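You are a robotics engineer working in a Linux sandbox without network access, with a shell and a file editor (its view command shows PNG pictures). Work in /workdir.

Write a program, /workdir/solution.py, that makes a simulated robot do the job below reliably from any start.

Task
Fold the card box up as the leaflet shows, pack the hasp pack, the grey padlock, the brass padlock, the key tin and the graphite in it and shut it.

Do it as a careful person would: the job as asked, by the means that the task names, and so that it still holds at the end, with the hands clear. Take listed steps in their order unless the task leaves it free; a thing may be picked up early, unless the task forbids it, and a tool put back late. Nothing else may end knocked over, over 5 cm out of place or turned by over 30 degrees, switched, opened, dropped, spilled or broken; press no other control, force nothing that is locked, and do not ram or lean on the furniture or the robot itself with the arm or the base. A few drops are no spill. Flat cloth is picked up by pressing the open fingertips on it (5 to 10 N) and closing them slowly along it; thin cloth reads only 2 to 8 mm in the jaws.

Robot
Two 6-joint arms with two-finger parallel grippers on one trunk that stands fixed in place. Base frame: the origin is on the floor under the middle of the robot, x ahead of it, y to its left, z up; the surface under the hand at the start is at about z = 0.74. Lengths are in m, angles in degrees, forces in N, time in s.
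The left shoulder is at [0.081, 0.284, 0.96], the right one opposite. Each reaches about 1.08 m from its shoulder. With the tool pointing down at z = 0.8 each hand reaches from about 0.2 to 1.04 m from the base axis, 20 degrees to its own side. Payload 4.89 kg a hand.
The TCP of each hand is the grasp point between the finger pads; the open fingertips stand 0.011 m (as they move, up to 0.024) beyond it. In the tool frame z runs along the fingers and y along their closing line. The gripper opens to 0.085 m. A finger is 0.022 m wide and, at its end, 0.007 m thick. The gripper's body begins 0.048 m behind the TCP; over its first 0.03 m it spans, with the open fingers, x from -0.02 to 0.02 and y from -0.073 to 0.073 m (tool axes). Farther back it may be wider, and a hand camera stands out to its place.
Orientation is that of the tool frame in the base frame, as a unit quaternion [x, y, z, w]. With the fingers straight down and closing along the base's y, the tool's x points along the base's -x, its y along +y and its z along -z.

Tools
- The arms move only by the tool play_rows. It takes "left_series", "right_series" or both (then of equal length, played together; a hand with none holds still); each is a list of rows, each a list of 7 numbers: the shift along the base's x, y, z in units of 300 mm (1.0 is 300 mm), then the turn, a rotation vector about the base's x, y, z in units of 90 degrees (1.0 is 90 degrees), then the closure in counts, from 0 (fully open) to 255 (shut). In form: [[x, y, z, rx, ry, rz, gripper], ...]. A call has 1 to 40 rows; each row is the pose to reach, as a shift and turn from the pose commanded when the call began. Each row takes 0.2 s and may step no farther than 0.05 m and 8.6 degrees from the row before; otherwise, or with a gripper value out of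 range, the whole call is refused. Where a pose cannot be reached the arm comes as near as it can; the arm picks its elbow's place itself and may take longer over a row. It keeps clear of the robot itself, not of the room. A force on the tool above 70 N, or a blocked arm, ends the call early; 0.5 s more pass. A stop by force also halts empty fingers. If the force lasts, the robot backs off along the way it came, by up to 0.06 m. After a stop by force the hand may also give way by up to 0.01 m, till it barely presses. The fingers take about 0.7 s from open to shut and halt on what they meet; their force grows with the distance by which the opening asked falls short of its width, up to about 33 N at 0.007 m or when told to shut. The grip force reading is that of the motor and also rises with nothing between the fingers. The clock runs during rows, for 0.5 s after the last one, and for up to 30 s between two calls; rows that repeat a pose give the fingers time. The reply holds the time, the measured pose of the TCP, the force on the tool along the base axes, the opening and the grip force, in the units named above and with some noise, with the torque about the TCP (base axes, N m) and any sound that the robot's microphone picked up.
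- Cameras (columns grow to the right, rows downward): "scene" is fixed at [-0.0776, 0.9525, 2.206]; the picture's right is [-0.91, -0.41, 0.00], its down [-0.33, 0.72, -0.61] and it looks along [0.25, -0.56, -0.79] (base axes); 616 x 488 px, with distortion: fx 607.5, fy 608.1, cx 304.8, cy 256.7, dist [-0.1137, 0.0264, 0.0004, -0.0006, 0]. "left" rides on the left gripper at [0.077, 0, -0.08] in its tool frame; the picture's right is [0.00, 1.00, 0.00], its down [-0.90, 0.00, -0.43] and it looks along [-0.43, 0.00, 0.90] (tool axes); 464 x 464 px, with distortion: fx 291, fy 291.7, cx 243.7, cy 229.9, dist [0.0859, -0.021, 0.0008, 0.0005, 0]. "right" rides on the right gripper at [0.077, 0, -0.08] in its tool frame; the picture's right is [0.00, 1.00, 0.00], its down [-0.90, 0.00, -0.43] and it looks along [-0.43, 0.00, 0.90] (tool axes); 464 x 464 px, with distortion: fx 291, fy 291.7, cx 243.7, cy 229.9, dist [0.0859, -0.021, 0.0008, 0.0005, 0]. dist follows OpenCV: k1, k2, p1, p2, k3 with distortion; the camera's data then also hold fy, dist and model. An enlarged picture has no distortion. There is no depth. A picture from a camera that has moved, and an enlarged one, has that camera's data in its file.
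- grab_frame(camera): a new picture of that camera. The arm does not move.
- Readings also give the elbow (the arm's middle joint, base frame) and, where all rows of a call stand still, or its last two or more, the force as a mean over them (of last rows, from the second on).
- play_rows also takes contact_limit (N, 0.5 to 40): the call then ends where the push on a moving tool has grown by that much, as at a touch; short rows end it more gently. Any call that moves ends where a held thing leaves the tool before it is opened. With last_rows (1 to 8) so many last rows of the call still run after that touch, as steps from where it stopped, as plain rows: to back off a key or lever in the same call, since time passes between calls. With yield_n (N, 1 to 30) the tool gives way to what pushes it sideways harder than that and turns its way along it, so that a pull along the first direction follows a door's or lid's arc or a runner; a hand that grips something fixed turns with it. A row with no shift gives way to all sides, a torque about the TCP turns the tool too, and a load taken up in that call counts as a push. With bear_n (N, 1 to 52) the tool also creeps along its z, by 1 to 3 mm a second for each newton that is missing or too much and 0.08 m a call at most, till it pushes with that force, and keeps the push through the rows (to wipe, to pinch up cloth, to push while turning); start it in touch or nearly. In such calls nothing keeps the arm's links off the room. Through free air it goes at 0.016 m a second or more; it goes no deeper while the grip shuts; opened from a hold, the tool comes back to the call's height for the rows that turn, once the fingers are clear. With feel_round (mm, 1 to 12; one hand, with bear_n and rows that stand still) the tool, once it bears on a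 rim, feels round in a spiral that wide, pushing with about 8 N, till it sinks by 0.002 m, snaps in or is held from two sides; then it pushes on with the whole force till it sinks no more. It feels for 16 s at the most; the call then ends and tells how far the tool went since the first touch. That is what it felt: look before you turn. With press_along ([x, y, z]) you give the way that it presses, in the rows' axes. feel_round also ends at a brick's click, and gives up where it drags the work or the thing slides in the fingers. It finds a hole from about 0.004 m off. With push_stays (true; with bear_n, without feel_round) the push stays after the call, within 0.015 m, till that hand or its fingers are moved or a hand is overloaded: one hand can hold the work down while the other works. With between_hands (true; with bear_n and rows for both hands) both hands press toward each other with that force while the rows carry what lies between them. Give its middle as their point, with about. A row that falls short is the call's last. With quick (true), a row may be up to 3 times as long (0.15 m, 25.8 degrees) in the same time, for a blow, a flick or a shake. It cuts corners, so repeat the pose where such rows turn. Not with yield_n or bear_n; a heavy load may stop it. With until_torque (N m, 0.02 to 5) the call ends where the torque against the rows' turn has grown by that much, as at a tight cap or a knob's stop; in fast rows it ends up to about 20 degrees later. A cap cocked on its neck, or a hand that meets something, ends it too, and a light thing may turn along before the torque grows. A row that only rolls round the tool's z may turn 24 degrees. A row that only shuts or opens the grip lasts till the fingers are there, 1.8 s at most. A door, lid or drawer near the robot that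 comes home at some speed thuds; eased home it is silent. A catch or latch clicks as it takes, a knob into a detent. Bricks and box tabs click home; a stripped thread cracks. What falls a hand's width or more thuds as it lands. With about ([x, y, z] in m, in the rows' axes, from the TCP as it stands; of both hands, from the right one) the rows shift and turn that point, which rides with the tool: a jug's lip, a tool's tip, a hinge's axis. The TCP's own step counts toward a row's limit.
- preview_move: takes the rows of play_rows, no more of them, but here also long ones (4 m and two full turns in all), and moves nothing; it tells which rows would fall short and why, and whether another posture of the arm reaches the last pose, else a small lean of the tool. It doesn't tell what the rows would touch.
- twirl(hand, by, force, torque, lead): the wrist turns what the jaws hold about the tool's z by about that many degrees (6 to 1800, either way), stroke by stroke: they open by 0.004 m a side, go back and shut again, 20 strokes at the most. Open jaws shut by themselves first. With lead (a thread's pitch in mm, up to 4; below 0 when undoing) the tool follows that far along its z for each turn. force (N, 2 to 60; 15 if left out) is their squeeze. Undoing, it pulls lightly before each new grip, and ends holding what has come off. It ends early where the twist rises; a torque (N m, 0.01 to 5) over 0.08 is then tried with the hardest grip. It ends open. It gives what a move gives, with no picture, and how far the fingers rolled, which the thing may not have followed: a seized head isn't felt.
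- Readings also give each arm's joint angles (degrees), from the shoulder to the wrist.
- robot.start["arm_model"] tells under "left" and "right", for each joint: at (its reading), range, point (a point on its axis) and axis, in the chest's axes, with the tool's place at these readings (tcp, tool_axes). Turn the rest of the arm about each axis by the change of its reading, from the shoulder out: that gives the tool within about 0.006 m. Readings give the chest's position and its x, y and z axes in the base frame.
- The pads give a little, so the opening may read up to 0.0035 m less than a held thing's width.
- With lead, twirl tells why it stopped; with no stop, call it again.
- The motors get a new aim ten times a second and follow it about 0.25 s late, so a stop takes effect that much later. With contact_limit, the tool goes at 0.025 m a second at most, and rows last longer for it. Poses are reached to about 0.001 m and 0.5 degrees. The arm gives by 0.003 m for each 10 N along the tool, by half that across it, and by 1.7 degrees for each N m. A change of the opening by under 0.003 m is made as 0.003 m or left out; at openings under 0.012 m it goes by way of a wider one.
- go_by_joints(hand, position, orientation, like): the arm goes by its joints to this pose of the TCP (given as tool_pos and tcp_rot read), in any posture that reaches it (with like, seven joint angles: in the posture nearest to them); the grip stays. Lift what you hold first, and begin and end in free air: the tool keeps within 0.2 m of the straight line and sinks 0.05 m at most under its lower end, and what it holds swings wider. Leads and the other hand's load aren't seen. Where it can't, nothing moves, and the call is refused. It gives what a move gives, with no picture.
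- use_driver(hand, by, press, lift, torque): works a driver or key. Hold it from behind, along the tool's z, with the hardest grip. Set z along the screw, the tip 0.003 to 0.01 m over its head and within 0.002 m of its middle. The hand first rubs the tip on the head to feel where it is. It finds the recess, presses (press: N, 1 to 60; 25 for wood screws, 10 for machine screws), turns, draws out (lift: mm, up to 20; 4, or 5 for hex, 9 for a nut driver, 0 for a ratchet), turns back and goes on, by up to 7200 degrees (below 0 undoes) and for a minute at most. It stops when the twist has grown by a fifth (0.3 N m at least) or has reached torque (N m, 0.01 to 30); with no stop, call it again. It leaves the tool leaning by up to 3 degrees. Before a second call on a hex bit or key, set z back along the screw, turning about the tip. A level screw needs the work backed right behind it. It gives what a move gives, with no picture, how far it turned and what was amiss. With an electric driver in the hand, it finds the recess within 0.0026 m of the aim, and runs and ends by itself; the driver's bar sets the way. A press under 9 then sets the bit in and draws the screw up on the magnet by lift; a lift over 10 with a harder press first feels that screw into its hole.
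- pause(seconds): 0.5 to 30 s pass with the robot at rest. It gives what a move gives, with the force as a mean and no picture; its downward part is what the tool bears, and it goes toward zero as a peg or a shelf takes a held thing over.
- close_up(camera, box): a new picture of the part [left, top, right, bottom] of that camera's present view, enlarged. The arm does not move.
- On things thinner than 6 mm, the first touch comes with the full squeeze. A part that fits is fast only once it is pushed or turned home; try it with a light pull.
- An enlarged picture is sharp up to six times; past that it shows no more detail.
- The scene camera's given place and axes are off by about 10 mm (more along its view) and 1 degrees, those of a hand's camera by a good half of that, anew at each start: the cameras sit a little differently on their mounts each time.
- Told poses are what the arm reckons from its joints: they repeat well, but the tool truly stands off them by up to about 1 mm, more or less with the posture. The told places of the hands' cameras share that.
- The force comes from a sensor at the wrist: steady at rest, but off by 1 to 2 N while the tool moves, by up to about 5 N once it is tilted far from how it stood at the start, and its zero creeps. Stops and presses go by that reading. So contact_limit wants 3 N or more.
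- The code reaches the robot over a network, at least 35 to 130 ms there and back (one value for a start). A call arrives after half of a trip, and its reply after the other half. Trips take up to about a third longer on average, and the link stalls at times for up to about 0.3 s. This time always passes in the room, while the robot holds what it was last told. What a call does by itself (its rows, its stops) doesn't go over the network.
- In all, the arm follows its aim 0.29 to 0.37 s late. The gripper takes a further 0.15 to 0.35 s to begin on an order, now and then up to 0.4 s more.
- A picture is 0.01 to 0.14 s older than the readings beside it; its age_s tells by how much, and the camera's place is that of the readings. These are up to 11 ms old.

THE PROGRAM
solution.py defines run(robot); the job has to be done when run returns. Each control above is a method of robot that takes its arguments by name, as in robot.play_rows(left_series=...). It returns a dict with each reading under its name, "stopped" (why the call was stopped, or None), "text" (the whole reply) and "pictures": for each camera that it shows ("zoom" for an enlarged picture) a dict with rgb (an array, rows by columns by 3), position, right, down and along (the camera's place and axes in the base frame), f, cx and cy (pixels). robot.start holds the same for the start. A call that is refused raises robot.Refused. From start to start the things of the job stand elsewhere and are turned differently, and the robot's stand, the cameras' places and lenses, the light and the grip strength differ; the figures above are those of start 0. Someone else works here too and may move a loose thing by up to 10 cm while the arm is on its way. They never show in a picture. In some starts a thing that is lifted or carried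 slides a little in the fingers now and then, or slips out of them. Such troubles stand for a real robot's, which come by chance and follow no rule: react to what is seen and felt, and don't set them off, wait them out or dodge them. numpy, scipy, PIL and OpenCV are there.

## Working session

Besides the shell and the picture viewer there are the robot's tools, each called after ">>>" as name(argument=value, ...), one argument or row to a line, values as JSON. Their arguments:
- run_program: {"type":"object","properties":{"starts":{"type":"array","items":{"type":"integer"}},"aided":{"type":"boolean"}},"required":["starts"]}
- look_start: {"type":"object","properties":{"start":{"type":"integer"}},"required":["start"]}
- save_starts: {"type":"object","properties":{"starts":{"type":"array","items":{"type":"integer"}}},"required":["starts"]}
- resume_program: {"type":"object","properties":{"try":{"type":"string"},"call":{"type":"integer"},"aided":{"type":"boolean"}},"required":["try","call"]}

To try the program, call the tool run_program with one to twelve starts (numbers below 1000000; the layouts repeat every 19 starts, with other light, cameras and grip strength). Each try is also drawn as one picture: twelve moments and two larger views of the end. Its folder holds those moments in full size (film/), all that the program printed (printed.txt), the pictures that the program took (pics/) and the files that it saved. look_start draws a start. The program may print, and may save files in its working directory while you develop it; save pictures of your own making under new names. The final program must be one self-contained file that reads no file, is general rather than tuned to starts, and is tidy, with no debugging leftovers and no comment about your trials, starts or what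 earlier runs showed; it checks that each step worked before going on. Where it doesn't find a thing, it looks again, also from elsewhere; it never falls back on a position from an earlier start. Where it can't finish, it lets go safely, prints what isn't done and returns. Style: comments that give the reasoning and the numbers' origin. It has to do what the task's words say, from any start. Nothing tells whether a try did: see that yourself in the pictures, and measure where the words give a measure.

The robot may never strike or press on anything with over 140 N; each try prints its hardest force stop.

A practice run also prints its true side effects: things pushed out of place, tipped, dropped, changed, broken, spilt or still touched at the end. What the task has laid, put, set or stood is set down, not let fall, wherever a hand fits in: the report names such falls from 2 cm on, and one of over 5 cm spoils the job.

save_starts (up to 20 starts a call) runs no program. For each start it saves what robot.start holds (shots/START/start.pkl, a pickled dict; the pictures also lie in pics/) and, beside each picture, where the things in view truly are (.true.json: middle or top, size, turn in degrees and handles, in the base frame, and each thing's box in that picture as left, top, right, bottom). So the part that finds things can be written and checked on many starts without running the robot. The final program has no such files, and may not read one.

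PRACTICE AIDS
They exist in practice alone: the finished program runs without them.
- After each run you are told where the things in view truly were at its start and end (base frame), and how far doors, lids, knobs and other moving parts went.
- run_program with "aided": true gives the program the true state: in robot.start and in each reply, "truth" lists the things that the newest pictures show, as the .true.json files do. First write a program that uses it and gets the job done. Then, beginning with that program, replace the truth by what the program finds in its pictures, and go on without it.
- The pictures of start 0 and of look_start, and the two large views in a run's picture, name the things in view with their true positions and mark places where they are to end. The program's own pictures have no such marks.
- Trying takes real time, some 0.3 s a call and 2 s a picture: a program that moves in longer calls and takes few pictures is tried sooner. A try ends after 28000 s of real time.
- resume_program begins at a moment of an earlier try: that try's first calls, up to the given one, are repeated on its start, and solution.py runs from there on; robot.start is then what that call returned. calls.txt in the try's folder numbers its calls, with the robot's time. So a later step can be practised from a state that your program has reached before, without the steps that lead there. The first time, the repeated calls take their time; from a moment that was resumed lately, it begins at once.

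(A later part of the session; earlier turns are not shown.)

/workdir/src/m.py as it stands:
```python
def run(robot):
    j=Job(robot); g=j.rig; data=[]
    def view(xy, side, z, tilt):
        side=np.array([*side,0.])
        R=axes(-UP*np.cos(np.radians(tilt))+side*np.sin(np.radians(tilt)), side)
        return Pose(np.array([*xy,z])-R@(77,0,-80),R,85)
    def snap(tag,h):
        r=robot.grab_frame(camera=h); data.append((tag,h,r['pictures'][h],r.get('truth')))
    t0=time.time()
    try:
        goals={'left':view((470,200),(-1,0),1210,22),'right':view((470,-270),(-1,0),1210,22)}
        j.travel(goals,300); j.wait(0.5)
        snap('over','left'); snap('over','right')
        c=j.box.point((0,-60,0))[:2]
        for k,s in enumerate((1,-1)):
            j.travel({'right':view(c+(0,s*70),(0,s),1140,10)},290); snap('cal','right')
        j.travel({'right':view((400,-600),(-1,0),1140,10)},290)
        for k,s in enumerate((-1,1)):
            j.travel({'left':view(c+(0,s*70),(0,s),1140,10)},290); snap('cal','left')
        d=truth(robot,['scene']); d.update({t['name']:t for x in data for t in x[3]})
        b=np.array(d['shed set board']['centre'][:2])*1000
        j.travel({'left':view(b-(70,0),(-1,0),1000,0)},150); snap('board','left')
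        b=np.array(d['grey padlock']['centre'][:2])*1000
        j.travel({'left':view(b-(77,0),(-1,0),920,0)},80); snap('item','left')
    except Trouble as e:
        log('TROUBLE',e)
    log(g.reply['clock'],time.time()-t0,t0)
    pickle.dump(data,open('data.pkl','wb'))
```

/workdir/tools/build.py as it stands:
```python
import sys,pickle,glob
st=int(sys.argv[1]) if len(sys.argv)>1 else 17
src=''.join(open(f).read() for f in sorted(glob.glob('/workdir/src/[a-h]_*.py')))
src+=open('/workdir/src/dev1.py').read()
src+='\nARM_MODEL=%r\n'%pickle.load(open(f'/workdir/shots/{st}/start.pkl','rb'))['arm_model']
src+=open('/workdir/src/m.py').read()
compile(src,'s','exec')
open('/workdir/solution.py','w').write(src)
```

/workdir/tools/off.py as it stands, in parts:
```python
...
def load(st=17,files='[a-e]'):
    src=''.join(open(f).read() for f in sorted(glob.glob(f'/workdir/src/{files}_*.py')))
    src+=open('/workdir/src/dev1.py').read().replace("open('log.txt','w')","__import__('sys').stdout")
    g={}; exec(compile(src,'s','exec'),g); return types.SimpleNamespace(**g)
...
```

>>> run_program(
  starts=[0,6,14,9],
  aided=true,
)

```text
start 0: the program ran to its end; ended at 32 s after 23 calls; force stops 0; side effects: none; picture: runs/040_start0/film.png
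truly, at the start (base frame, m): card box middle [0.438, -0.195, 0.741], turned 169.0 degrees; hasp pack middle [0.356, 0.266, 0.76], turned 28.0 degrees; card box inside top [0.438, -0.197, 0.743], turned 169.0 degrees; grey padlock middle [0.465, 0.227, 0.76], turned 28.0 degrees; brass padlock middle [0.388, 0.184, 0.759], turned 28.0 degrees; key tin middle [0.431, 0.344, 0.76], turned 28.0 degrees; graphite middle [0.33, 0.331, 0.76], turned 28.0 degrees; box leaflet middle [0.705, -0.211, 0.873], turned -95.0 degrees; card box left front ear middle [0.584, -0.106, 0.741], turned to -0.0 degrees (shut 90.0, open 0.0); card box front wall middle [0.46, -0.083, 0.741], turned to -0.0 degrees (shut 90.0, open 0.0); card box wall top middle [0.466, -0.056, 0.741], turned to -0.0 degrees (shut 90.0, open 0.0); card box left side middle [0.562, -0.219, 0.741], turned to 0.0 degrees (shut 90.0, open 0.0); card box inner wall middle [0.471, -0.029, 0.741], turned to -0.0 degrees (shut 90.0, open 0.0); shed set board middle [0.395, 0.273, 0.745], turned 28.0 degrees; card box left back ear middle [0.54, -0.33, 0.741], turned to 0.0 degrees (shut 90.0, open 0.0); card box back wall middle [0.417, -0.306, 0.741], turned to -0.0 degrees (shut 90.0, open 0.0)
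truly, at the end (base frame, m): card box middle [0.438, -0.195, 0.741], turned 169.0 degrees; hasp pack middle [0.356, 0.266, 0.76], turned 28.0 degrees; card box inside top [0.438, -0.197, 0.743], turned 169.0 degrees; grey padlock middle [0.465, 0.227, 0.76], turned 28.0 degrees; brass padlock middle [0.388, 0.184, 0.759], turned 28.0 degrees; key tin middle [0.431, 0.344, 0.76], turned 28.0 degrees; graphite middle [0.33, 0.331, 0.76], turned 28.0 degrees; shed set board middle [0.395, 0.273, 0.745], turned 28.0 degrees; card box inner wall middle [0.471, -0.029, 0.741], turned to -0.0 degrees (shut 90.0, open 0.0); card box wall top middle [0.466, -0.056, 0.741], turned to -0.0 degrees (shut 90.0, open 0.0); card box front wall middle [0.46, -0.083, 0.741], turned to -0.0 degrees (shut 90.0, open 0.0); card box lid flap middle [0.376, -0.515, 0.741], turned to 0.0 degrees (shut 90.0, open 0.0); card box left lid wing middle [0.509, -0.439, 0.741], turned to 0.0 degrees (shut 90.0, open 0.0); card box lid middle [0.396, -0.413, 0.741], turned to 0.0 degrees (shut 90.0, open 0.0); card box left front ear middle [0.584, -0.106, 0.741], turned to -0.0 degrees (shut 90.0, open 0.0); card box right lid wing middle [0.281, -0.394, 0.741], turned to 0.0 degrees (shut 90.0, open 0.0)
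truly, parts that move: card box left front ear turns from 90 (shut) to 0 (open) degrees: -0 at the start, -0 to -0 on the way, -0 at the end; card box front wall turns from 90 (shut) to 0 (open) degrees: -0 at the start, -0 to -0 on the way, -0 at the end; card box wall top turns from 90 (shut) to 0 (open) degrees: -0 at the start, -0 to -0 on the way, -0 at the end; card box left side turns from 90 (shut) to 0 (open) degrees: 0 at the start, 0 to 0 on the way, 0 at the end; card box inner wall turns from 90 (shut) to 0 (open) degrees: -0 at the start, -0 to -0 on the way, -0 at the end; card box left back ear turns from 90 (shut) to 0 (open) degrees: 0 at the start, 0 to 0 on the way, 0 at the end; card box back wall turns from 90 (shut) to 0 (open) degrees: -0 at the start, -0 to -0 on the way, -0 at the end; card box left lid wing turns from 90 (shut) to 0 (open) degrees: 0 at the start, 0 to 0 on the way, 0 at the end

start 6: the program ran to its end; ended at 31 s after 23 calls; force stops 0; side effects: none; picture: runs/040_start6/film.png
truly, at the start (base frame, m): card box middle [0.466, -0.265, 0.741], turned 141.0 degrees; hasp pack middle [0.434, 0.123, 0.76], turned 29.0 degrees; card box inside top [0.464, -0.266, 0.743], turned 141.0 degrees; grey padlock middle [0.544, 0.086, 0.76], turned 29.0 degrees; brass padlock middle [0.468, 0.041, 0.759], turned 29.0 degrees; key tin middle [0.508, 0.202, 0.76], turned 29.0 degrees; graphite middle [0.407, 0.188, 0.76], turned 29.0 degrees; shed set board middle [0.473, 0.131, 0.745], turned 29.0 degrees; card box left side middle [0.564, -0.344, 0.741], turned to 0.0 degrees (shut 90.0, open 0.0); card box left front ear middle [0.636, -0.254, 0.741], turned to -0.0 degrees (shut 90.0, open 0.0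); card box left back ear middle [0.493, -0.432, 0.741], turned to 0.0 degrees (shut 90.0, open 0.0); box leaflet middle [0.801, -0.149, 0.873], turned -94.0 degrees; card box front wall middle [0.537, -0.176, 0.741], turned to -0.0 degrees (shut 90.0, open 0.0); card box wall top middle [0.554, -0.154, 0.741], turned to -0.0 degrees (shut 90.0, open 0.0); card box inner wall middle [0.572, -0.133, 0.741], turned to -0.0 degrees (shut 90.0, open 0.0); card box back wall middle [0.394, -0.353, 0.741], turned to -0.0 degrees (shut 90.0, open 0.0)
truly, at the end (base frame, m): card box middle [0.466, -0.265, 0.741], turned 141.0 degrees; hasp pack middle [0.434, 0.123, 0.76], turned 29.0 degrees; card box inside top [0.464, -0.266, 0.743], turned 141.0 degrees; grey padlock middle [0.544, 0.086, 0.76], turned 29.0 degrees; brass padlock middle [0.468, 0.041, 0.759], turned 29.0 degrees; key tin middle [0.508, 0.202, 0.76], turned 29.0 degrees; graphite middle [0.407, 0.188, 0.76], turned 29.0 degrees; shed set board middle [0.473, 0.131, 0.745], turned 29.0 degrees; card box right front ear middle [0.439, -0.096, 0.741], turned to -0.0 degrees (shut 90.0, open 0.0); card box inner wall middle [0.572, -0.133, 0.741], turned to -0.0 degrees (shut 90.0, open 0.0); card box wall top middle [0.554, -0.154, 0.741], turned to -0.0 degrees (shut 90.0, open 0.0); card box front wall middle [0.537, -0.176, 0.741], turned to -0.0 degrees (shut 90.0, open 0.0); card box left lid wing middle [0.414, -0.513, 0.741], turned to 0.0 degrees (shut 90.0, open 0.0); card box right side middle [0.367, -0.186, 0.741], turned to 0.0 degrees (shut 90.0, open 0.0); box leaflet middle [0.801, -0.149, 0.873], turned -94.0 degrees; card box left back ear middle [0.493, -0.432, 0.741], turned to 0.0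 degrees (shut 90.0, open 0.0)
truly, parts that move: card box left side turns from 90 (shut) to 0 (open) degrees: 0 at the start, 0 to 0 on the way, 0 at the end; card box left front ear turns from 90 (shut) to 0 (open) degrees: -0 at the start, -0 to -0 on the way, -0 at the end; card box left back ear turns from 90 (shut) to 0 (open) degrees: 0 at the start, 0 to 0 on the way, 0 at the end; card box front wall turns from 90 (shut) to 0 (open) degrees: -0 at the start, -0 to -0 on the way, -0 at the end; card box wall top turns from 90 (shut) to 0 (open) degrees: -0 at the start, -0 to -0 on the way, -0 at the end; card box inner wall turns from 90 (shut) to 0 (open) degrees: -0 at the start, -0 to -0 on the way, -0 at the end; card box back wall turns from 90 (shut) to 0 (open) degrees: -0 at the start, -0 to -0 on the way, -0 at the end; card box right side turns from 90 (shut) to 0 (open) degrees: 0 at the start, 0 to 0 on the way, 0 at the end

start 14: the program ran to its end; ended at 32 s after 23 calls; force stops 0; side effects: none; picture: runs/040_start14/film.png
truly, at the start (base frame, m): card box middle [0.425, -0.21, 0.741], turned -7.0 degrees; hasp pack middle [0.577, 0.237, 0.76], turned 83.0 degrees; card box inside top [0.425, -0.208, 0.743], turned -7.0 degrees; grey padlock middle [0.671, 0.304, 0.76], turned 83.0 degrees; brass padlock middle [0.662, 0.216, 0.759], turned 83.0 degrees; key tin middle [0.556, 0.343, 0.76], turned 83.0 degrees; graphite middle [0.508, 0.253, 0.76], turned 83.0 degrees; box leaflet middle [0.721, -0.2, 0.873], turned -87.0 degrees; card box right back ear middle [0.565, -0.114, 0.741], turned to 0.0 degrees (shut 90.0, open 0.0); card box right side middle [0.55, -0.226, 0.741], turned to 0.0 degrees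 (shut 90.0, open 0.0); card box right lid wing middle [0.569, -0.001, 0.741], turned to 0.0 degrees (shut 90.0, open 0.0); card box right front ear middle [0.535, -0.34, 0.741], turned to -0.0 degrees (shut 90.0, open 0.0); card box back wall middle [0.44, -0.097, 0.741], turned to -0.0 degrees (shut 90.0, open 0.0); shed set board middle [0.593, 0.273, 0.745], turned 83.0 degrees; card box lid middle [0.454, 0.011, 0.741], turned to 0.0 degrees (shut 90.0, open 0.0); card box front wall middle [0.411, -0.323, 0.741], turned to -0.0 degrees (shut 90.0, open 0.0)
truly, at the end (base frame, m): card box middle [0.425, -0.21, 0.741], turned -7.0 degrees; hasp pack middle [0.577, 0.237, 0.76], turned 83.0 degrees; card box inside top [0.425, -0.208, 0.743], turned -7.0 degrees; grey padlock middle [0.671, 0.304, 0.76], turned 83.0 degrees; brass padlock middle [0.662, 0.216, 0.759], turned 83.0 degrees; key tin middle [0.556, 0.343, 0.76], turned 83.0 degrees; graphite middle [0.508, 0.253, 0.76], turned 83.0 degrees; shed set board middle [0.593, 0.273, 0.745], turned 83.0 degrees; card box lid flap middle [0.467, 0.114, 0.741], turned to 0.0 degrees (shut 90.0, open 0.0); card box right lid wing middle [0.569, -0.001, 0.741], turned to 0.0 degrees (shut 90.0, open 0.0); card box lid middle [0.454, 0.011, 0.741], turned to 0.0 degrees (shut 90.0, open 0.0); card box inner wall middle [0.403, -0.378, 0.741], turned to -0.0 degrees (shut 90.0, open 0.0); card box wall top middle [0.407, -0.35, 0.741], turned to -0.0 degrees (shut 90.0, open 0.0); card box right front ear middle [0.535, -0.34, 0.741], turned to -0.0 degrees (shut 90.0, open 0.0); card box front wall middle [0.411, -0.323, 0.741], turned to -0.0 degrees (shut 90.0, open 0.0); card box right back ear middle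 [0.565, -0.114, 0.741], turned to 0.0 degrees (shut 90.0, open 0.0)
truly, parts that move: card box right back ear turns from 90 (shut) to 0 (open) degrees: 0 at the start, 0 to 0 on the way, 0 at the end; card box right side turns from 90 (shut) to 0 (open) degrees: 0 at the start, 0 to 0 on the way, 0 at the end; card box right lid wing turns from 90 (shut) to 0 (open) degrees: 0 at the start, 0 to 0 on the way, 0 at the end; card box right front ear turns from 90 (shut) to 0 (open) degrees: -0 at the start, -0 to -0 on the way, -0 at the end; card box back wall turns from 90 (shut) to 0 (open) degrees: -0 at the start, -0 to -0 on the way, -0 at the end; card box lid turns from 90 (shut) to 0 (open) degrees: 0 at the start, 0 to 0 on the way, 0 at the end; card box front wall turns from 90 (shut) to 0 (open) degrees: -0 at the start, -0 to -0 on the way, -0 at the end; card box lid flap turns from 90 (shut) to 0 (open) degrees: 0 at the start, 0 to 0 on the way, 0 at the end

start 9: the program ran to its end; ended at 33 s after 23 calls; force stops 0; side effects: none; picture: runs/040_start9/film.png
truly, at the start (base frame, m): card box middle [0.504, -0.152, 0.741], turned 163.0 degrees; hasp pack middle [0.535, 0.21, 0.76], turned -117.0 degrees; card box inside top [0.503, -0.153, 0.743], turned 163.0 degrees; grey padlock middle [0.424, 0.179, 0.76], turned -117.0 degrees; brass padlock middle [0.461, 0.259, 0.759], turned -117.0 degrees; key tin middle [0.518, 0.104, 0.76], turned -117.0 degrees; graphite middle [0.594, 0.172, 0.76], turned -117.0 degrees; box leaflet middle [0.786, -0.199, 0.873], turned -89.0 degrees; card box left side middle [0.624, -0.19, 0.741], turned to 0.0 degrees (shut 90.0, open 0.0); card box left back ear middle [0.59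, -0.298, 0.741], turned to 0.0 degrees (shut 90.0, open 0.0); shed set board middle [0.507, 0.182, 0.745], turned -117.0 degrees; card box left front ear middle [0.659, -0.08, 0.741], turned to -0.0 degrees (shut 90.0, open 0.0); card box left lid wing middle [0.547, -0.402, 0.741], turned to 0.0 degrees (shut 90.0, open 0.0); card box back wall middle [0.47, -0.26, 0.741], turned to -0.0 degrees (shut 90.0, open 0.0); card box front wall middle [0.538, -0.043, 0.741], turned to -0.0 degrees (shut 90.0, open 0.0); card box lid middle [0.437, -0.364, 0.741], turned to 0.0 degrees (shut 90.0, open 0.0)
truly, at the end (base frame, m): card box middle [0.504, -0.152, 0.741], turned 163.0 degrees; hasp pack middle [0.535, 0.21, 0.76], turned -117.0 degrees; grey padlock middle [0.454, 0.178, 0.76], turned -117.0 degrees; brass padlock middle [0.461, 0.259, 0.759], turned -117.0 degrees; key tin middle [0.518, 0.104, 0.76], turned -117.0 degrees; graphite middle [0.594, 0.172, 0.76], turned -117.0 degrees; shed set board middle [0.507, 0.182, 0.745], turned -117.0 degrees; card box right front ear middle [0.418, -0.004, 0.741], turned to -0.0 degrees (shut 90.0, open 0.0); card box inner wall middle [0.555, 0.009, 0.741], turned to -0.0 degrees (shut 90.0, open 0.0); card box wall top middle [0.546, -0.017, 0.741], turned to -0.0 degrees (shut 90.0, open 0.0); card box right side middle [0.384, -0.114, 0.741], turned to 0.0 degrees (shut 90.0, open 0.0); card box lid flap middle [0.406, -0.463, 0.741], turned to 0.0 degrees (shut 90.0, open 0.0); card box left lid wing middle [0.547, -0.402, 0.741], turned to 0.0 degrees (shut 90.0, open 0.0); card box lid middle [0.437, -0.364, 0.741], turned to 0.0 degrees (shut 90.0, open 0.0); card box right back ear middle [0.35, -0.222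, 0.741], turned to 0.0 degrees (shut 90.0, open 0.0); card box right lid wing middle [0.326, -0.332, 0.741], turned to 0.0 degrees (shut 90.0, open 0.0)
truly, parts that move: card box left side turns from 90 (shut) to 0 (open) degrees: 0 at the start, 0 to 0 on the way, 0 at the end; card box left back ear turns from 90 (shut) to 0 (open) degrees: 0 at the start, 0 to 0 on the way, 0 at the end; card box left front ear turns from 90 (shut) to 0 (open) degrees: -0 at the start, -0 to -0 on the way, -0 at the end; card box left lid wing turns from 90 (shut) to 0 (open) degrees: 0 at the start, 0 to 0 on the way, 0 at the end; card box back wall turns from 90 (shut) to 0 (open) degrees: -0 at the start, -0 to -0 on the way, -0 at the end; card box front wall turns from 90 (shut) to 0 (open) degrees: -0 at the start, -0 to -0 on the way, -0 at the end; card box lid turns from 90 (shut) to 0 (open) degrees: 0 at the start, 0 to 0 on the way, 0 at the end; card box right back ear turns from 90 (shut) to 0 (open) degrees: 0 at the start, 0 to 0 on the way, 0 at the end
```

```bash
cd /workdir; for s in 0 6 14 9; do cat runs/040_start$s/log.txt; done; python3 - <<'E'
import pickle,cv2,numpy as np
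rows=[]
for st in (6,9):
    D=pickle.load(open(f'runs/040_start{st}/data.pkl','rb'))
    ims=[cv2.resize(d[2]['rgb'][...,::-1],(400,400)) for d in D]
    rows+= [np.hstack(ims[:4]),np.hstack(ims[4:8])]
cv2.imwrite('v/m.png',np.vstack(rows))
E
```

```text
31.8 22.699929237365723 1798579733.6314404
30.8 23.321479320526123 1798579733.4610233
32.2 23.01925778388977 1798579733.6695008
32.7 23.408737659454346 1798579733.831239
```

View /workdir/v/m.png

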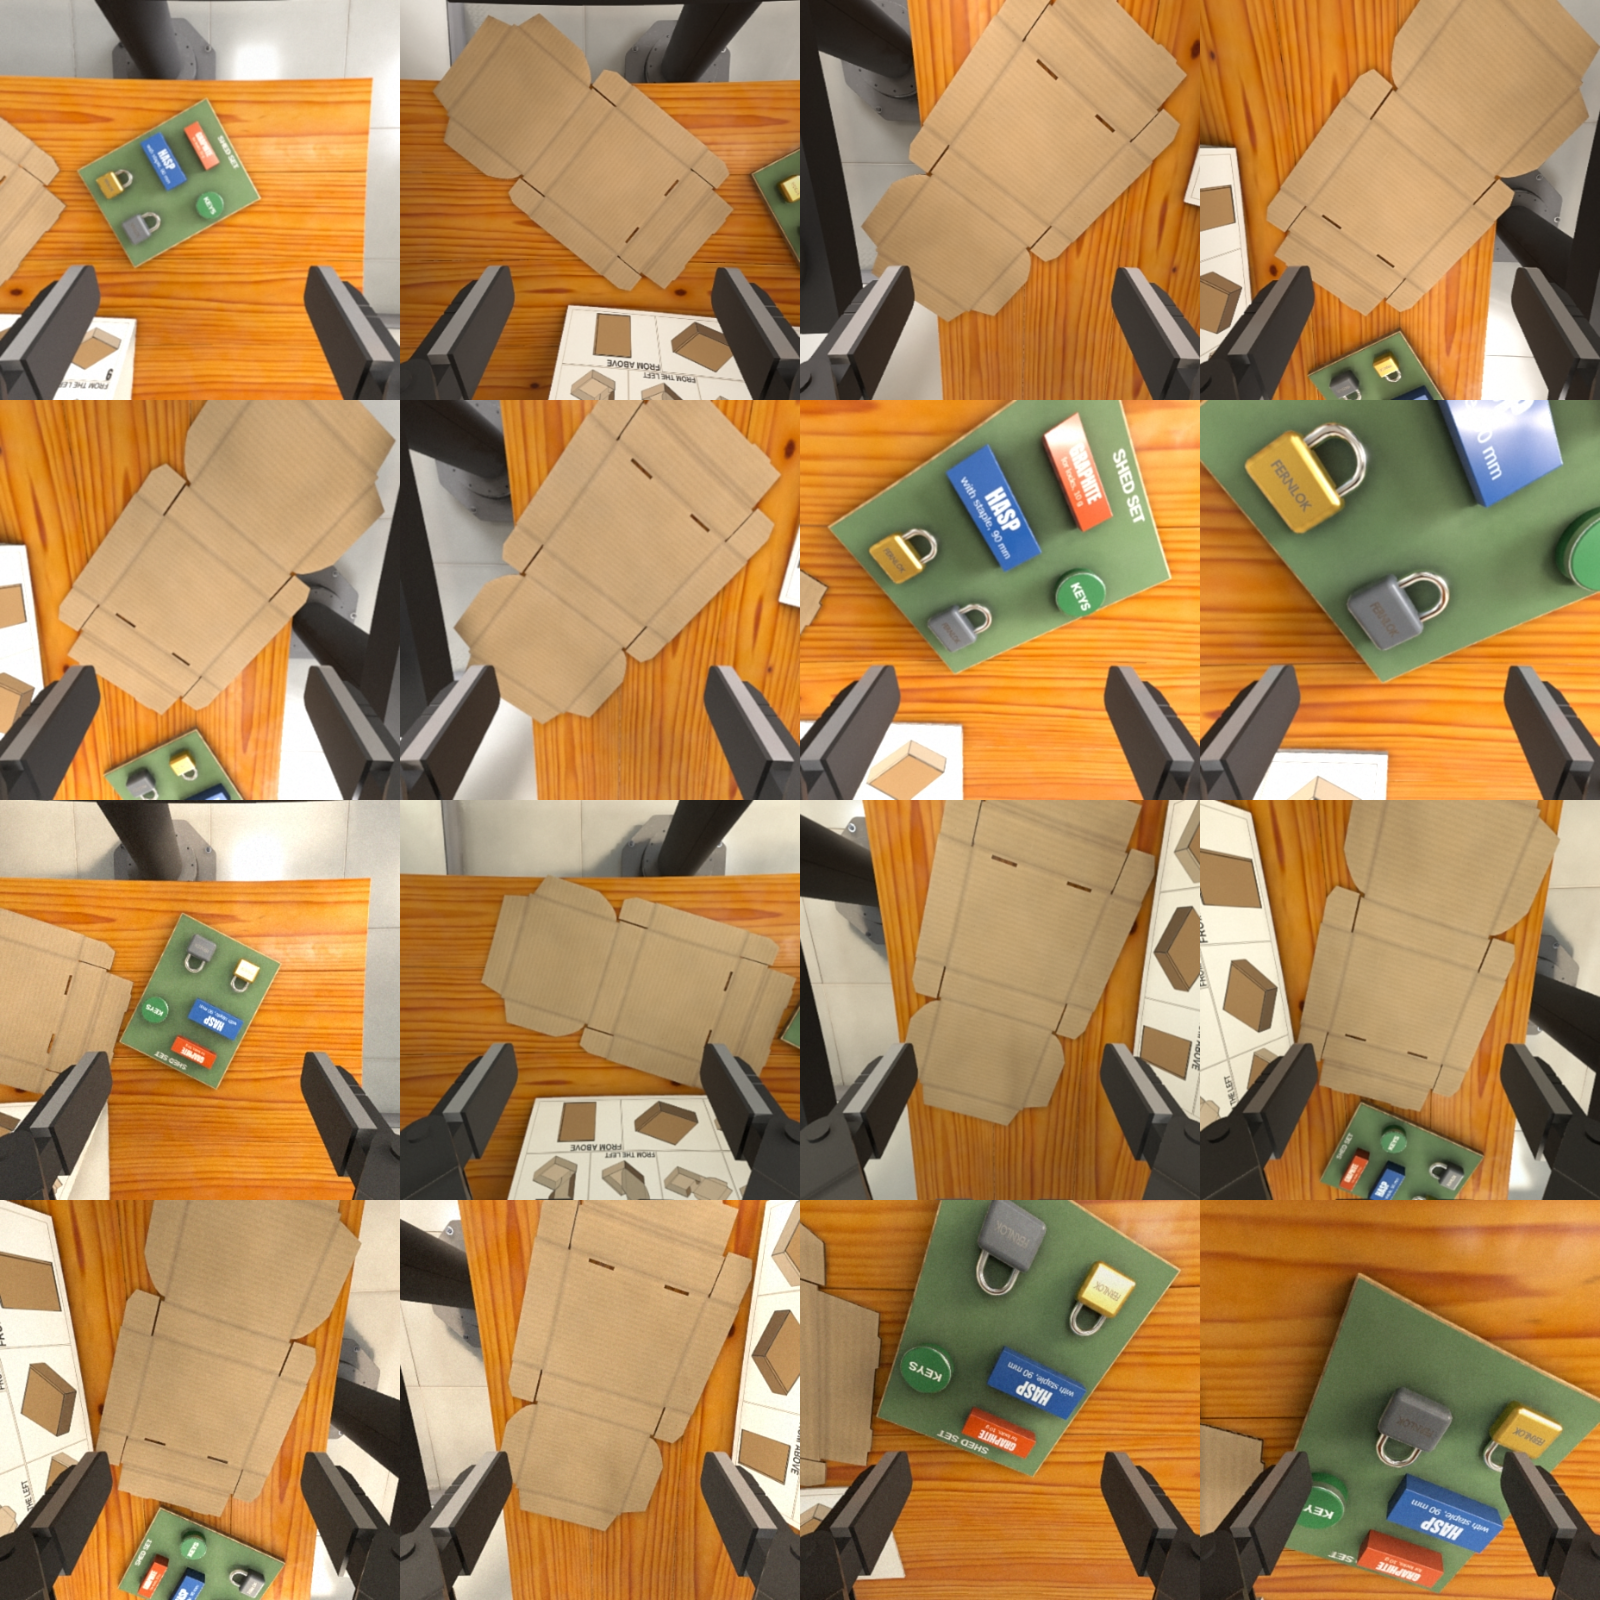

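```bash
cd /workdir
sed -i 's/view((470,200),(-1,0),1210,22)/view((520,170),(-1,0),1210,22)/; s/view((470,-270),(-1,0),1210,22)/view((520,-260),(-1,0),1210,22)/' src/m.py && python3 tools/build.py 17
```

```text
(no output)
```

>>> run_program(
  starts=[1,2,3,4,5,7,8,10,11,12,13,15],
  aided=true,
)

```text
start 1: the program ran to its end; ended at 32 s after 23 calls; force stops 0; side effects: none; picture: runs/041_start1/film.png
truly, at the start (base frame, m): card box middle [0.457, -0.227, 0.741], turned 176.0 degrees; hasp pack middle [0.599, 0.169, 0.76], turned -113.0 degrees; card box inside top [0.457, -0.229, 0.743], turned 176.0 degrees; grey padlock middle [0.489, 0.131, 0.76], turned -113.0 degrees; brass padlock middle [0.522, 0.213, 0.759], turned -113.0 degrees; key tin middle [0.588, 0.061, 0.76], turned -113.0 degrees; graphite middle [0.66, 0.133, 0.76], turned -113.0 degrees; box leaflet middle [0.779, -0.274, 0.873], turned -92.0 degrees; shed set board middle [0.572, 0.138, 0.745], turned -113.0 degrees; card box left side middle [0.583, -0.235, 0.741], turned to 0.0 degrees (shut 90.0, open 0.0); card box left back ear middle [0.576, -0.348, 0.741], turned to 0.0 degrees (shut 90.0, open 0.0); card box left front ear middle [0.59, -0.121, 0.741], turned to -0.0 degrees (shut 90.0, open 0.0); card box back wall middle [0.45, -0.341, 0.741], turned to -0.0 degrees (shut 90.0, open 0.0); card box left lid wing middle [0.559, -0.46, 0.741], turned to 0.0 degrees (shut 90.0, open 0.0); card box front wall middle [0.464, -0.114, 0.741], turned to -0.0 degrees (shut 90.0, open 0.0); card box wall top middle [0.466, -0.086, 0.741], turned to -0.0 degrees (shut 90.0, open 0.0)
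truly, at the end (base frame, m): card box middle [0.457, -0.227, 0.741], turned 176.0 degrees; hasp pack middle [0.599, 0.169, 0.76], turned -113.0 degrees; card box inside top [0.457, -0.229, 0.743], turned 176.0 degrees; grey padlock middle [0.489, 0.131, 0.76], turned -113.0 degrees; brass padlock middle [0.522, 0.213, 0.759], turned -113.0 degrees; key tin middle [0.588, 0.061, 0.76], turned -113.0 degrees; graphite middle [0.66, 0.133, 0.76], turned -113.0 degrees; shed set board middle [0.572, 0.138, 0.745], turned -113.0 degrees; card box inner wall middle [0.467, -0.059, 0.741], turned to -0.0 degrees (shut 90.0, open 0.0); card box wall top middle [0.466, -0.086, 0.741], turned to -0.0 degrees (shut 90.0, open 0.0); card box front wall middle [0.464, -0.114, 0.741], turned to -0.0 degrees (shut 90.0, open 0.0); card box left front ear middle [0.59, -0.121, 0.741], turned to -0.0 degrees (shut 90.0, open 0.0); card box right front ear middle [0.338, -0.105, 0.741], turned to -0.0 degrees (shut 90.0, open 0.0); card box lid flap middle [0.437, -0.553, 0.741], turned to 0.0 degrees (shut 90.0, open 0.0); card box lid middle [0.443, -0.449, 0.741], turned to 0.0 degrees (shut 90.0, open 0.0); card box left lid wing middle [0.559, -0.46, 0.741], turned to 0.0 degrees (shut 90.0, open 0.0)
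truly, parts that move: card box left side turns from 90 (shut) to 0 (open) degrees: 0 at the start, 0 to 0 on the way, 0 at the end; card box left back ear turns from 90 (shut) to 0 (open) degrees: 0 at the start, 0 to 0 on the way, 0 at the end; card box left front ear turns from 90 (shut) to 0 (open) degrees: -0 at the start, -0 to -0 on the way, -0 at the end; card box back wall turns from 90 (shut) to 0 (open) degrees: -0 at the start, -0 to -0 on the way, -0 at the end; card box left lid wing turns from 90 (shut) to 0 (open) degrees: 0 at the start, 0 to 0 on the way, 0 at the end; card box front wall turns from 90 (shut) to 0 (open) degrees: -0 at the start, -0 to -0 on the way, -0 at the end; card box wall top turns from 90 (shut) to 0 (open) degrees: -0 at the start, -0 to -0 on the way, -0 at the end; card box right side turns from 90 (shut) to 0 (open) degrees: 0 at the start, 0 to 0 on the way, 0 at the end

start 2: the program ran to its end; ended at 31 s after 23 calls; force stops 0; side effects: none; picture: runs/041_start2/film.png
truly, at the start (base frame, m): card box middle [0.448, -0.11, 0.741], turned -151.0 degrees; hasp pack middle [0.643, 0.223, 0.76], turned -151.0 degrees; card box inside top [0.449, -0.112, 0.743], turned -151.0 degrees; grey padlock middle [0.534, 0.261, 0.76], turned -151.0 degrees; brass padlock middle [0.61, 0.304, 0.759], turned -151.0 degrees; key tin middle [0.568, 0.144, 0.76], turned -151.0 degrees; graphite middle [0.669, 0.157, 0.76], turned -151.0 degrees; shed set board middle [0.604, 0.215, 0.745], turned -151.0 degrees; box leaflet middle [0.803, -0.197, 0.873], turned -86.0 degrees; card box left back ear middle [0.613, -0.148, 0.741], turned to 0.0 degrees (shut 90.0, open 0.0); card box left side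 middle [0.558, -0.049, 0.741], turned to 0.0 degrees (shut 90.0, open 0.0); card box back wall middle [0.503, -0.21, 0.741], turned to -0.0 degrees (shut 90.0, open 0.0); card box left lid wing middle [0.659, -0.251, 0.741], turned to 0.0 degrees (shut 90.0, open 0.0); card box lid middle [0.556, -0.305, 0.741], turned to 0.0 degrees (shut 90.0, open 0.0); card box left front ear middle [0.502, 0.051, 0.741], turned to -0.0 degrees (shut 90.0, open 0.0); card box front wall middle [0.392, -0.011, 0.741], turned to -0.0 degrees (shut 90.0, open 0.0)
truly, at the end (base frame, m): card box middle [0.448, -0.11, 0.741], turned -151.0 degrees; hasp pack middle [0.643, 0.223, 0.76], turned -151.0 degrees; card box inside top [0.449, -0.112, 0.743], turned -151.0 degrees; grey padlock middle [0.534, 0.261, 0.76], turned -151.0 degrees; brass padlock middle [0.61, 0.304, 0.759], turned -151.0 degrees; key tin middle [0.568, 0.144, 0.76], turned -151.0 degrees; graphite middle [0.669, 0.157, 0.76], turned -151.0 degrees; shed set board middle [0.604, 0.215, 0.745], turned -151.0 degrees; card box left front ear middle [0.502, 0.051, 0.741], turned to -0.0 degrees (shut 90.0, open 0.0); card box inner wall middle [0.366, 0.037, 0.741], turned to 0.0 degrees (shut 90.0, open 0.0); card box wall top middle [0.379, 0.013, 0.741], turned to -0.0 degrees (shut 90.0, open 0.0); card box front wall middle [0.392, -0.011, 0.741], turned to -0.0 degrees (shut 90.0, open 0.0); card box left side middle [0.558, -0.049, 0.741], turned to 0.0 degrees (shut 90.0, open 0.0); card box right lid wing middle [0.456, -0.364, 0.741], turned to 0.0 degrees (shut 90.0, open 0.0); card box lid flap middle [0.606, -0.396, 0.741], turned to 0.0 degrees (shut 90.0, open 0.0); card box right front ear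 middle [0.282, -0.071, 0.741], turned to -0.0 degrees (shut 90.0, open 0.0)
truly, parts that move: card box left back ear turns from 90 (shut) to 0 (open) degrees: 0 at the start, 0 to 0 on the way, 0 at the end; card box left side turns from 90 (shut) to 0 (open) degrees: 0 at the start, 0 to 0 on the way, 0 at the end; card box back wall turns from 90 (shut) to 0 (open) degrees: -0 at the start, -0 to -0 on the way, -0 at the end; card box left lid wing turns from 90 (shut) to 0 (open) degrees: 0 at the start, 0 to 0 on the way, 0 at the end; card box lid turns from 90 (shut) to 0 (open) degrees: 0 at the start, 0 to 0 on the way, 0 at the end; card box left front ear turns from 90 (shut) to 0 (open) degrees: -0 at the start, -0 to -0 on the way, -0 at the end; card box front wall turns from 90 (shut) to 0 (open) degrees: -0 at the start, -0 to -0 on the way, -0 at the end; card box lid flap turns from 90 (shut) to 0 (open) degrees: 0 at the start, 0 to 0 on the way, 0 at the end

start 3: the program ran to its end; ended at 32 s after 23 calls; force stops 0; side effects: none; picture: runs/041_start3/film.png
truly, at the start (base frame, m): card box middle [0.444, -0.171, 0.741], turned -156.0 degrees; hasp pack middle [0.656, 0.231, 0.76], turned 124.0 degrees; card box inside top [0.444, -0.173, 0.743], turned -156.0 degrees; grey padlock middle [0.682, 0.344, 0.76], turned 124.0 degrees; brass padlock middle [0.734, 0.273, 0.759], turned 124.0 degrees; key tin middle [0.57, 0.298, 0.76], turned 124.0 degrees; graphite middle [0.593, 0.198, 0.76], turned 124.0 degrees; box leaflet middle [0.797, -0.158, 0.873], turned -93.0 degrees; card box left back ear middle [0.604, -0.225, 0.741], turned to 0.0 degrees (shut 90.0, open 0.0); card box left side middle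 [0.559, -0.121, 0.741], turned to 0.0 degrees (shut 90.0, open 0.0); shed set board middle [0.644, 0.27, 0.745], turned 124.0 degrees; card box back wall middle [0.489, -0.276, 0.741], turned to -0.0 degrees (shut 90.0, open 0.0); card box left lid wing middle [0.64, -0.332, 0.741], turned to 0.0 degrees (shut 90.0, open 0.0); card box left front ear middle [0.513, -0.016, 0.741], turned to -0.0 degrees (shut 90.0, open 0.0); card box lid middle [0.532, -0.375, 0.741], turned to 0.0 degrees (shut 90.0, open 0.0); card box front wall middle [0.398, -0.067, 0.741], turned to -0.0 degrees (shut 90.0, open 0.0)
truly, at the end (base frame, m): hasp pack middle [0.656, 0.231, 0.76], turned 124.0 degrees; grey padlock middle [0.682, 0.344, 0.76], turned 124.0 degrees; brass padlock middle [0.734, 0.273, 0.759], turned 124.0 degrees; key tin middle [0.57, 0.298, 0.76], turned 124.0 degrees; shed set board middle [0.644, 0.27, 0.745], turned 124.0 degrees; card box lid flap middle [0.574, -0.471, 0.741], turned to 0.0 degrees (shut 90.0, open 0.0); card box right lid wing middle [0.427, -0.425, 0.741], turned to 0.0 degrees (shut 90.0, open 0.0); card box lid middle [0.532, -0.375, 0.741], turned to 0.0 degrees (shut 90.0, open 0.0); card box right back ear middle [0.373, -0.326, 0.741], turned to 0.0 degrees (shut 90.0, open 0.0); card box left lid wing middle [0.64, -0.332, 0.741], turned to 0.0 degrees (shut 90.0, open 0.0); card box back wall middle [0.489, -0.276, 0.741], turned to -0.0 degrees (shut 90.0, open 0.0)
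truly, parts that move: card box left back ear turns from 90 (shut) to 0 (open) degrees: 0 at the start, 0 to 0 on the way, 0 at the end; card box left side turns from 90 (shut) to 0 (open) degrees: 0 at the start, 0 to 0 on the way, 0 at the end; card box back wall turns from 90 (shut) to 0 (open) degrees: -0 at the start, -0 to -0 on the way, -0 at the end; card box left lid wing turns from 90 (shut) to 0 (open) degrees: 0 at the start, 0 to 0 on the way, 0 at the end; card box left front ear turns from 90 (shut) to 0 (open) degrees: -0 at the start, -0 to -0 on the way, -0 at the end; card box lid turns from 90 (shut) to 0 (open) degrees: 0 at the start, 0 to 0 on the way, 0 at the end; card box front wall turns from 90 (shut) to 0 (open) degrees: -0 at the start, -0 to -0 on the way, -0 at the end; card box right back ear turns from 90 (shut) to 0 (open) degrees: 0 at the start, 0 to 0 on the way, 0 at the end

start 4: the program ran to its end; ended at 21 s after 15 calls; force stops 0; side effects: none; picture: runs/041_start4/film.png
truly, at the start (base frame, m): card box middle [0.46, -0.265, 0.741], turned -170.0 degrees; hasp pack middle [0.65, 0.154, 0.76], turned -131.0 degrees; card box inside top [0.461, -0.267, 0.743], turned -170.0 degrees; grey padlock middle [0.534, 0.152, 0.76], turned -131.0 degrees; brass padlock middle [0.59, 0.219, 0.759], turned -131.0 degrees; key tin middle [0.607, 0.055, 0.76], turned -131.0 degrees; graphite middle [0.697, 0.102, 0.76], turned -131.0 degrees; box leaflet middle [0.789, -0.33, 0.873], turned -90.0 degrees; card box left back ear middle [0.603, -0.356, 0.741], turned to 0.0 degrees (shut 90.0, open 0.0); card box left side middle [0.585, -0.244, 0.741], turned to 0.0 degrees (shut 90.0, open 0.0);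 card box left lid wing middle [0.612, -0.468, 0.741], turned to 0.0 degrees (shut 90.0, open 0.0); card box back wall middle [0.479, -0.378, 0.741], turned to -0.0 degrees (shut 90.0, open 0.0); shed set board middle [0.616, 0.134, 0.745], turned -131.0 degrees; card box left front ear middle [0.565, -0.131, 0.741], turned to -0.0 degrees (shut 90.0, open 0.0); card box lid middle [0.497, -0.485, 0.741], turned to 0.0 degrees (shut 90.0, open 0.0); card box front wall middle [0.441, -0.153, 0.741], turned to -0.0 degrees (shut 90.0, open 0.0)
truly, at the end (base frame, m): card box middle [0.46, -0.265, 0.741], turned -170.0 degrees; hasp pack middle [0.65, 0.154, 0.76], turned -131.0 degrees; card box inside top [0.461, -0.267, 0.743], turned -170.0 degrees; grey padlock middle [0.534, 0.152, 0.76], turned -131.0 degrees; brass padlock middle [0.59, 0.219, 0.759], turned -131.0 degrees; key tin middle [0.607, 0.055, 0.76], turned -131.0 degrees; graphite middle [0.697, 0.102, 0.76], turned -131.0 degrees; card box back wall middle [0.479, -0.378, 0.741], turned to -0.0 degrees (shut 90.0, open 0.0); card box lid flap middle [0.515, -0.587, 0.741], turned to 0.0 degrees (shut 90.0, open 0.0); card box lid middle [0.497, -0.485, 0.741], turned to 0.0 degrees (shut 90.0, open 0.0); card box right lid wing middle [0.383, -0.507, 0.741], turned to 0.0 degrees (shut 90.0, open 0.0); card box right back ear middle [0.355, -0.398, 0.741], turned to 0.0 degrees (shut 90.0, open 0.0); card box left back ear middle [0.603, -0.356, 0.741], turned to 0.0 degrees (shut 90.0, open 0.0); card box right side middle [0.336, -0.287, 0.741], turned to 0.0 degrees (shut 90.0, open 0.0); card box left side middle [0.585, -0.244, 0.741], turned to 0.0 degrees (shut 90.0, open 0.0); card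 box front wall middle [0.441, -0.153, 0.741], turned to -0.0 degrees (shut 90.0, open 0.0)
truly, parts that move: card box left back ear turns from 90 (shut) to 0 (open) degrees: 0 at the start, 0 to 0 on the way, 0 at the end; card box left side turns from 90 (shut) to 0 (open) degrees: 0 at the start, 0 to 0 on the way, 0 at the end; card box left lid wing turns from 90 (shut) to 0 (open) degrees: 0 at the start, 0 to 0 on the way, 0 at the end; card box back wall turns from 90 (shut) to 0 (open) degrees: -0 at the start, -0 to -0 on the way, -0 at the end; card box left front ear turns from 90 (shut) to 0 (open) degrees: -0 at the start, -0 to -0 on the way, -0 at the end; card box lid turns from 90 (shut) to 0 (open) degrees: 0 at the start, 0 to 0 on the way, 0 at the end; card box front wall turns from 90 (shut) to 0 (open) degrees: -0 at the start, -0 to -0 on the way, -0 at the end; card box wall top turns from 90 (shut) to 0 (open) degrees: -0 at the start, -0 to -0 on the way, -0 at the end

start 5: the program ran to its end; ended at 21 s after 15 calls; force stops 0; side effects: none; picture: runs/041_start5/film.png
truly, at the start (base frame, m): card box middle [0.56, -0.276, 0.741], turned 150.0 degrees; hasp pack middle [0.587, 0.206, 0.76], turned -99.0 degrees; card box inside top [0.559, -0.278, 0.743], turned 150.0 degrees; grey padlock middle [0.491, 0.142, 0.76], turned -99.0 degrees; brass padlock middle [0.502, 0.23, 0.759], turned -99.0 degrees; key tin middle [0.604, 0.1, 0.76], turned -99.0 degrees; graphite middle [0.655, 0.188, 0.76], turned -99.0 degrees; shed set board middle [0.57, 0.171, 0.745], turned -99.0 degrees; card box left side middle [0.669, -0.339, 0.741], turned to 0.0 degrees (shut 90.0, open 0.0); card box left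 front ear middle [0.727, -0.24, 0.741], turned to -0.0 degrees (shut 90.0, open 0.0); card box front wall middle [0.617, -0.178, 0.741], turned to -0.0 degrees (shut 90.0, open 0.0); card box wall top middle [0.631, -0.154, 0.741], turned to -0.0 degrees (shut 90.0, open 0.0); box leaflet middle [0.912, -0.3, 0.873], turned -76.0 degrees; card box inner wall middle [0.645, -0.13, 0.741], turned to -0.0 degrees (shut 90.0, open 0.0); card box left back ear middle [0.612, -0.437, 0.741], turned to 0.0 degrees (shut 90.0, open 0.0); card box back wall middle [0.503, -0.375, 0.741], turned to -0.0 degrees (shut 90.0, open 0.0)
truly, at the end (base frame, m): card box middle [0.56, -0.276, 0.741], turned 150.0 degrees; hasp pack middle [0.587, 0.206, 0.76], turned -99.0 degrees; card box inside top [0.559, -0.278, 0.743], turned 150.0 degrees; grey padlock middle [0.491, 0.142, 0.76], turned -99.0 degrees; brass padlock middle [0.502, 0.23, 0.759], turned -99.0 degrees; key tin middle [0.604, 0.1, 0.76], turned -99.0 degrees; graphite middle [0.655, 0.188, 0.76], turned -99.0 degrees; card box back wall middle [0.503, -0.375, 0.741], turned to -0.0 degrees (shut 90.0, open 0.0); card box lid flap middle [0.396, -0.559, 0.741], turned to 0.0 degrees (shut 90.0, open 0.0); card box left lid wing middle [0.547, -0.529, 0.741], turned to 0.0 degrees (shut 90.0, open 0.0); card box left back ear middle [0.612, -0.437, 0.741], turned to 0.0 degrees (shut 90.0, open 0.0); card box lid middle [0.449, -0.468, 0.741], turned to -0.0 degrees (shut 90.0, open 0.0); card box right back ear middle [0.394, -0.311, 0.741], turned to 0.0 degrees (shut 90.0, open 0.0); card box left side middle [0.669, -0.339, 0.741], turned to 0.0 degrees (shut 90.0, open 0.0); card box right side middle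 [0.451, -0.213, 0.741], turned to 0.0 degrees (shut 90.0, open 0.0); card box front wall middle [0.617, -0.178, 0.741], turned to -0.0 degrees (shut 90.0, open 0.0)
truly, parts that move: card box left side turns from 90 (shut) to 0 (open) degrees: 0 at the start, 0 to 0 on the way, 0 at the end; card box left front ear turns from 90 (shut) to 0 (open) degrees: -0 at the start, -0 to -0 on the way, -0 at the end; card box front wall turns from 90 (shut) to 0 (open) degrees: -0 at the start, -0 to -0 on the way, -0 at the end; card box wall top turns from 90 (shut) to 0 (open) degrees: -0 at the start, -0 to -0 on the way, -0 at the end; card box inner wall turns from 90 (shut) to 0 (open) degrees: -0 at the start, -0 to -0 on the way, -0 at the end; card box left back ear turns from 90 (shut) to 0 (open) degrees: 0 at the start, 0 to 0 on the way, 0 at the end; card box back wall turns from 90 (shut) to 0 (open) degrees: -0 at the start, -0 to -0 on the way, -0 at the end; card box right side turns from 90 (shut) to 0 (open) degrees: 0 at the start, 0 to 0 on the way, 0 at the end

start 7: the program ran to its end; ended at 33 s after 23 calls; force stops 0; side effects: none; picture: runs/041_start7/film.png
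truly, at the start (base frame, m): card box middle [0.455, -0.202, 0.741], turned 175.0 degrees; hasp pack middle [0.593, 0.303, 0.76], turned -44.0 degrees; card box inside top [0.455, -0.203, 0.743], turned 175.0 degrees; grey padlock middle [0.59, 0.187, 0.76], turned -44.0 degrees; brass padlock middle [0.525, 0.246, 0.759], turned -44.0 degrees; key tin middle [0.69, 0.255, 0.76], turned -44.0 degrees; graphite middle [0.647, 0.348, 0.76], turned -44.0 degrees; card box left side middle [0.58, -0.212, 0.741], turned to 0.0 degrees (shut 90.0, open 0.0); card box left front ear middle [0.59, -0.097, 0.741], turned to -0.0 degrees (shut 90.0, open 0.0); card box front wall middle [0.464, -0.088, 0.741], turned to -0.0 degrees (shut 90.0, open 0.0); card box wall top middle [0.466, -0.06, 0.741], turned to -0.0 degrees (shut 90.0, open 0.0); shed set board middle [0.612, 0.268, 0.745], turned -44.0 degrees; card box inner wall middle [0.469, -0.033, 0.741], turned to -0.0 degrees (shut 90.0, open 0.0); card box left back ear middle [0.571, -0.325, 0.741], turned to 0.0 degrees (shut 90.0, open 0.0); box leaflet middle [0.805, -0.199, 0.873], turned -78.0 degrees; card box back wall middle [0.445, -0.315, 0.741], turned to -0.0 degrees (shut 90.0, open 0.0)
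truly, at the end (base frame, m): card box middle [0.455, -0.202, 0.741], turned 175.0 degrees; hasp pack middle [0.593, 0.303, 0.76], turned -44.0 degrees; grey padlock middle [0.59, 0.187, 0.76], turned -44.0 degrees; brass padlock middle [0.525, 0.246, 0.759], turned -44.0 degrees; key tin middle [0.69, 0.255, 0.76], turned -44.0 degrees; graphite middle [0.647, 0.348, 0.76], turned -44.0 degrees; shed set board middle [0.612, 0.268, 0.745], turned -44.0 degrees; card box inner wall middle [0.469, -0.033, 0.741], turned to -0.0 degrees (shut 90.0, open 0.0); card box wall top middle [0.466, -0.06, 0.741], turned to -0.0 degrees (shut 90.0, open 0.0); card box left front ear middle [0.59, -0.097, 0.741], turned to -0.0 degrees (shut 90.0, open 0.0); card box lid flap middle [0.428, -0.527, 0.741], turned to 0.0 degrees (shut 90.0, open 0.0); card box front wall middle [0.464, -0.088, 0.741], turned to -0.0 degrees (shut 90.0, open 0.0); card box lid middle [0.436, -0.423, 0.741], turned to 0.0 degrees (shut 90.0, open 0.0); card box left lid wing middle [0.552, -0.436, 0.741], turned to 0.0 degrees (shut 90.0, open 0.0); card box right lid wing middle [0.32, -0.417, 0.741], turned to 0.0 degrees (shut 90.0, open 0.0); card box left side middle [0.58, -0.212, 0.741], turned to 0.0 degrees (shut 90.0, open 0.0)
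truly, parts that move: card box left side turns from 90 (shut) to 0 (open) degrees: 0 at the start, 0 to 0 on the way, 0 at the end; card box left front ear turns from 90 (shut) to 0 (open) degrees: -0 at the start, -0 to -0 on the way, -0 at the end; card box front wall turns from 90 (shut) to 0 (open) degrees: -0 at the start, -0 to -0 on the way, -0 at the end; card box wall top turns from 90 (shut) to 0 (open) degrees: -0 at the start, -0 to -0 on the way, -0 at the end; card box inner wall turns from 90 (shut) to 0 (open) degrees: -0 at the start, -0 to -0 on the way, -0 at the end; card box left back ear turns from 90 (shut) to 0 (open) degrees: 0 at the start, 0 to 0 on the way, 0 at the end; card box back wall turns from 90 (shut) to 0 (open) degrees: -0 at the start, -0 to -0 on the way, -0 at the end; card box left lid wing turns from 90 (shut) to 0 (open) degrees: 0 at the start, 0 to 0 on the way, 0 at the end

start 8: the program ran to its end; ended at 32 s after 23 calls; force stops 0; side effects: none; picture: runs/041_start8/film.png
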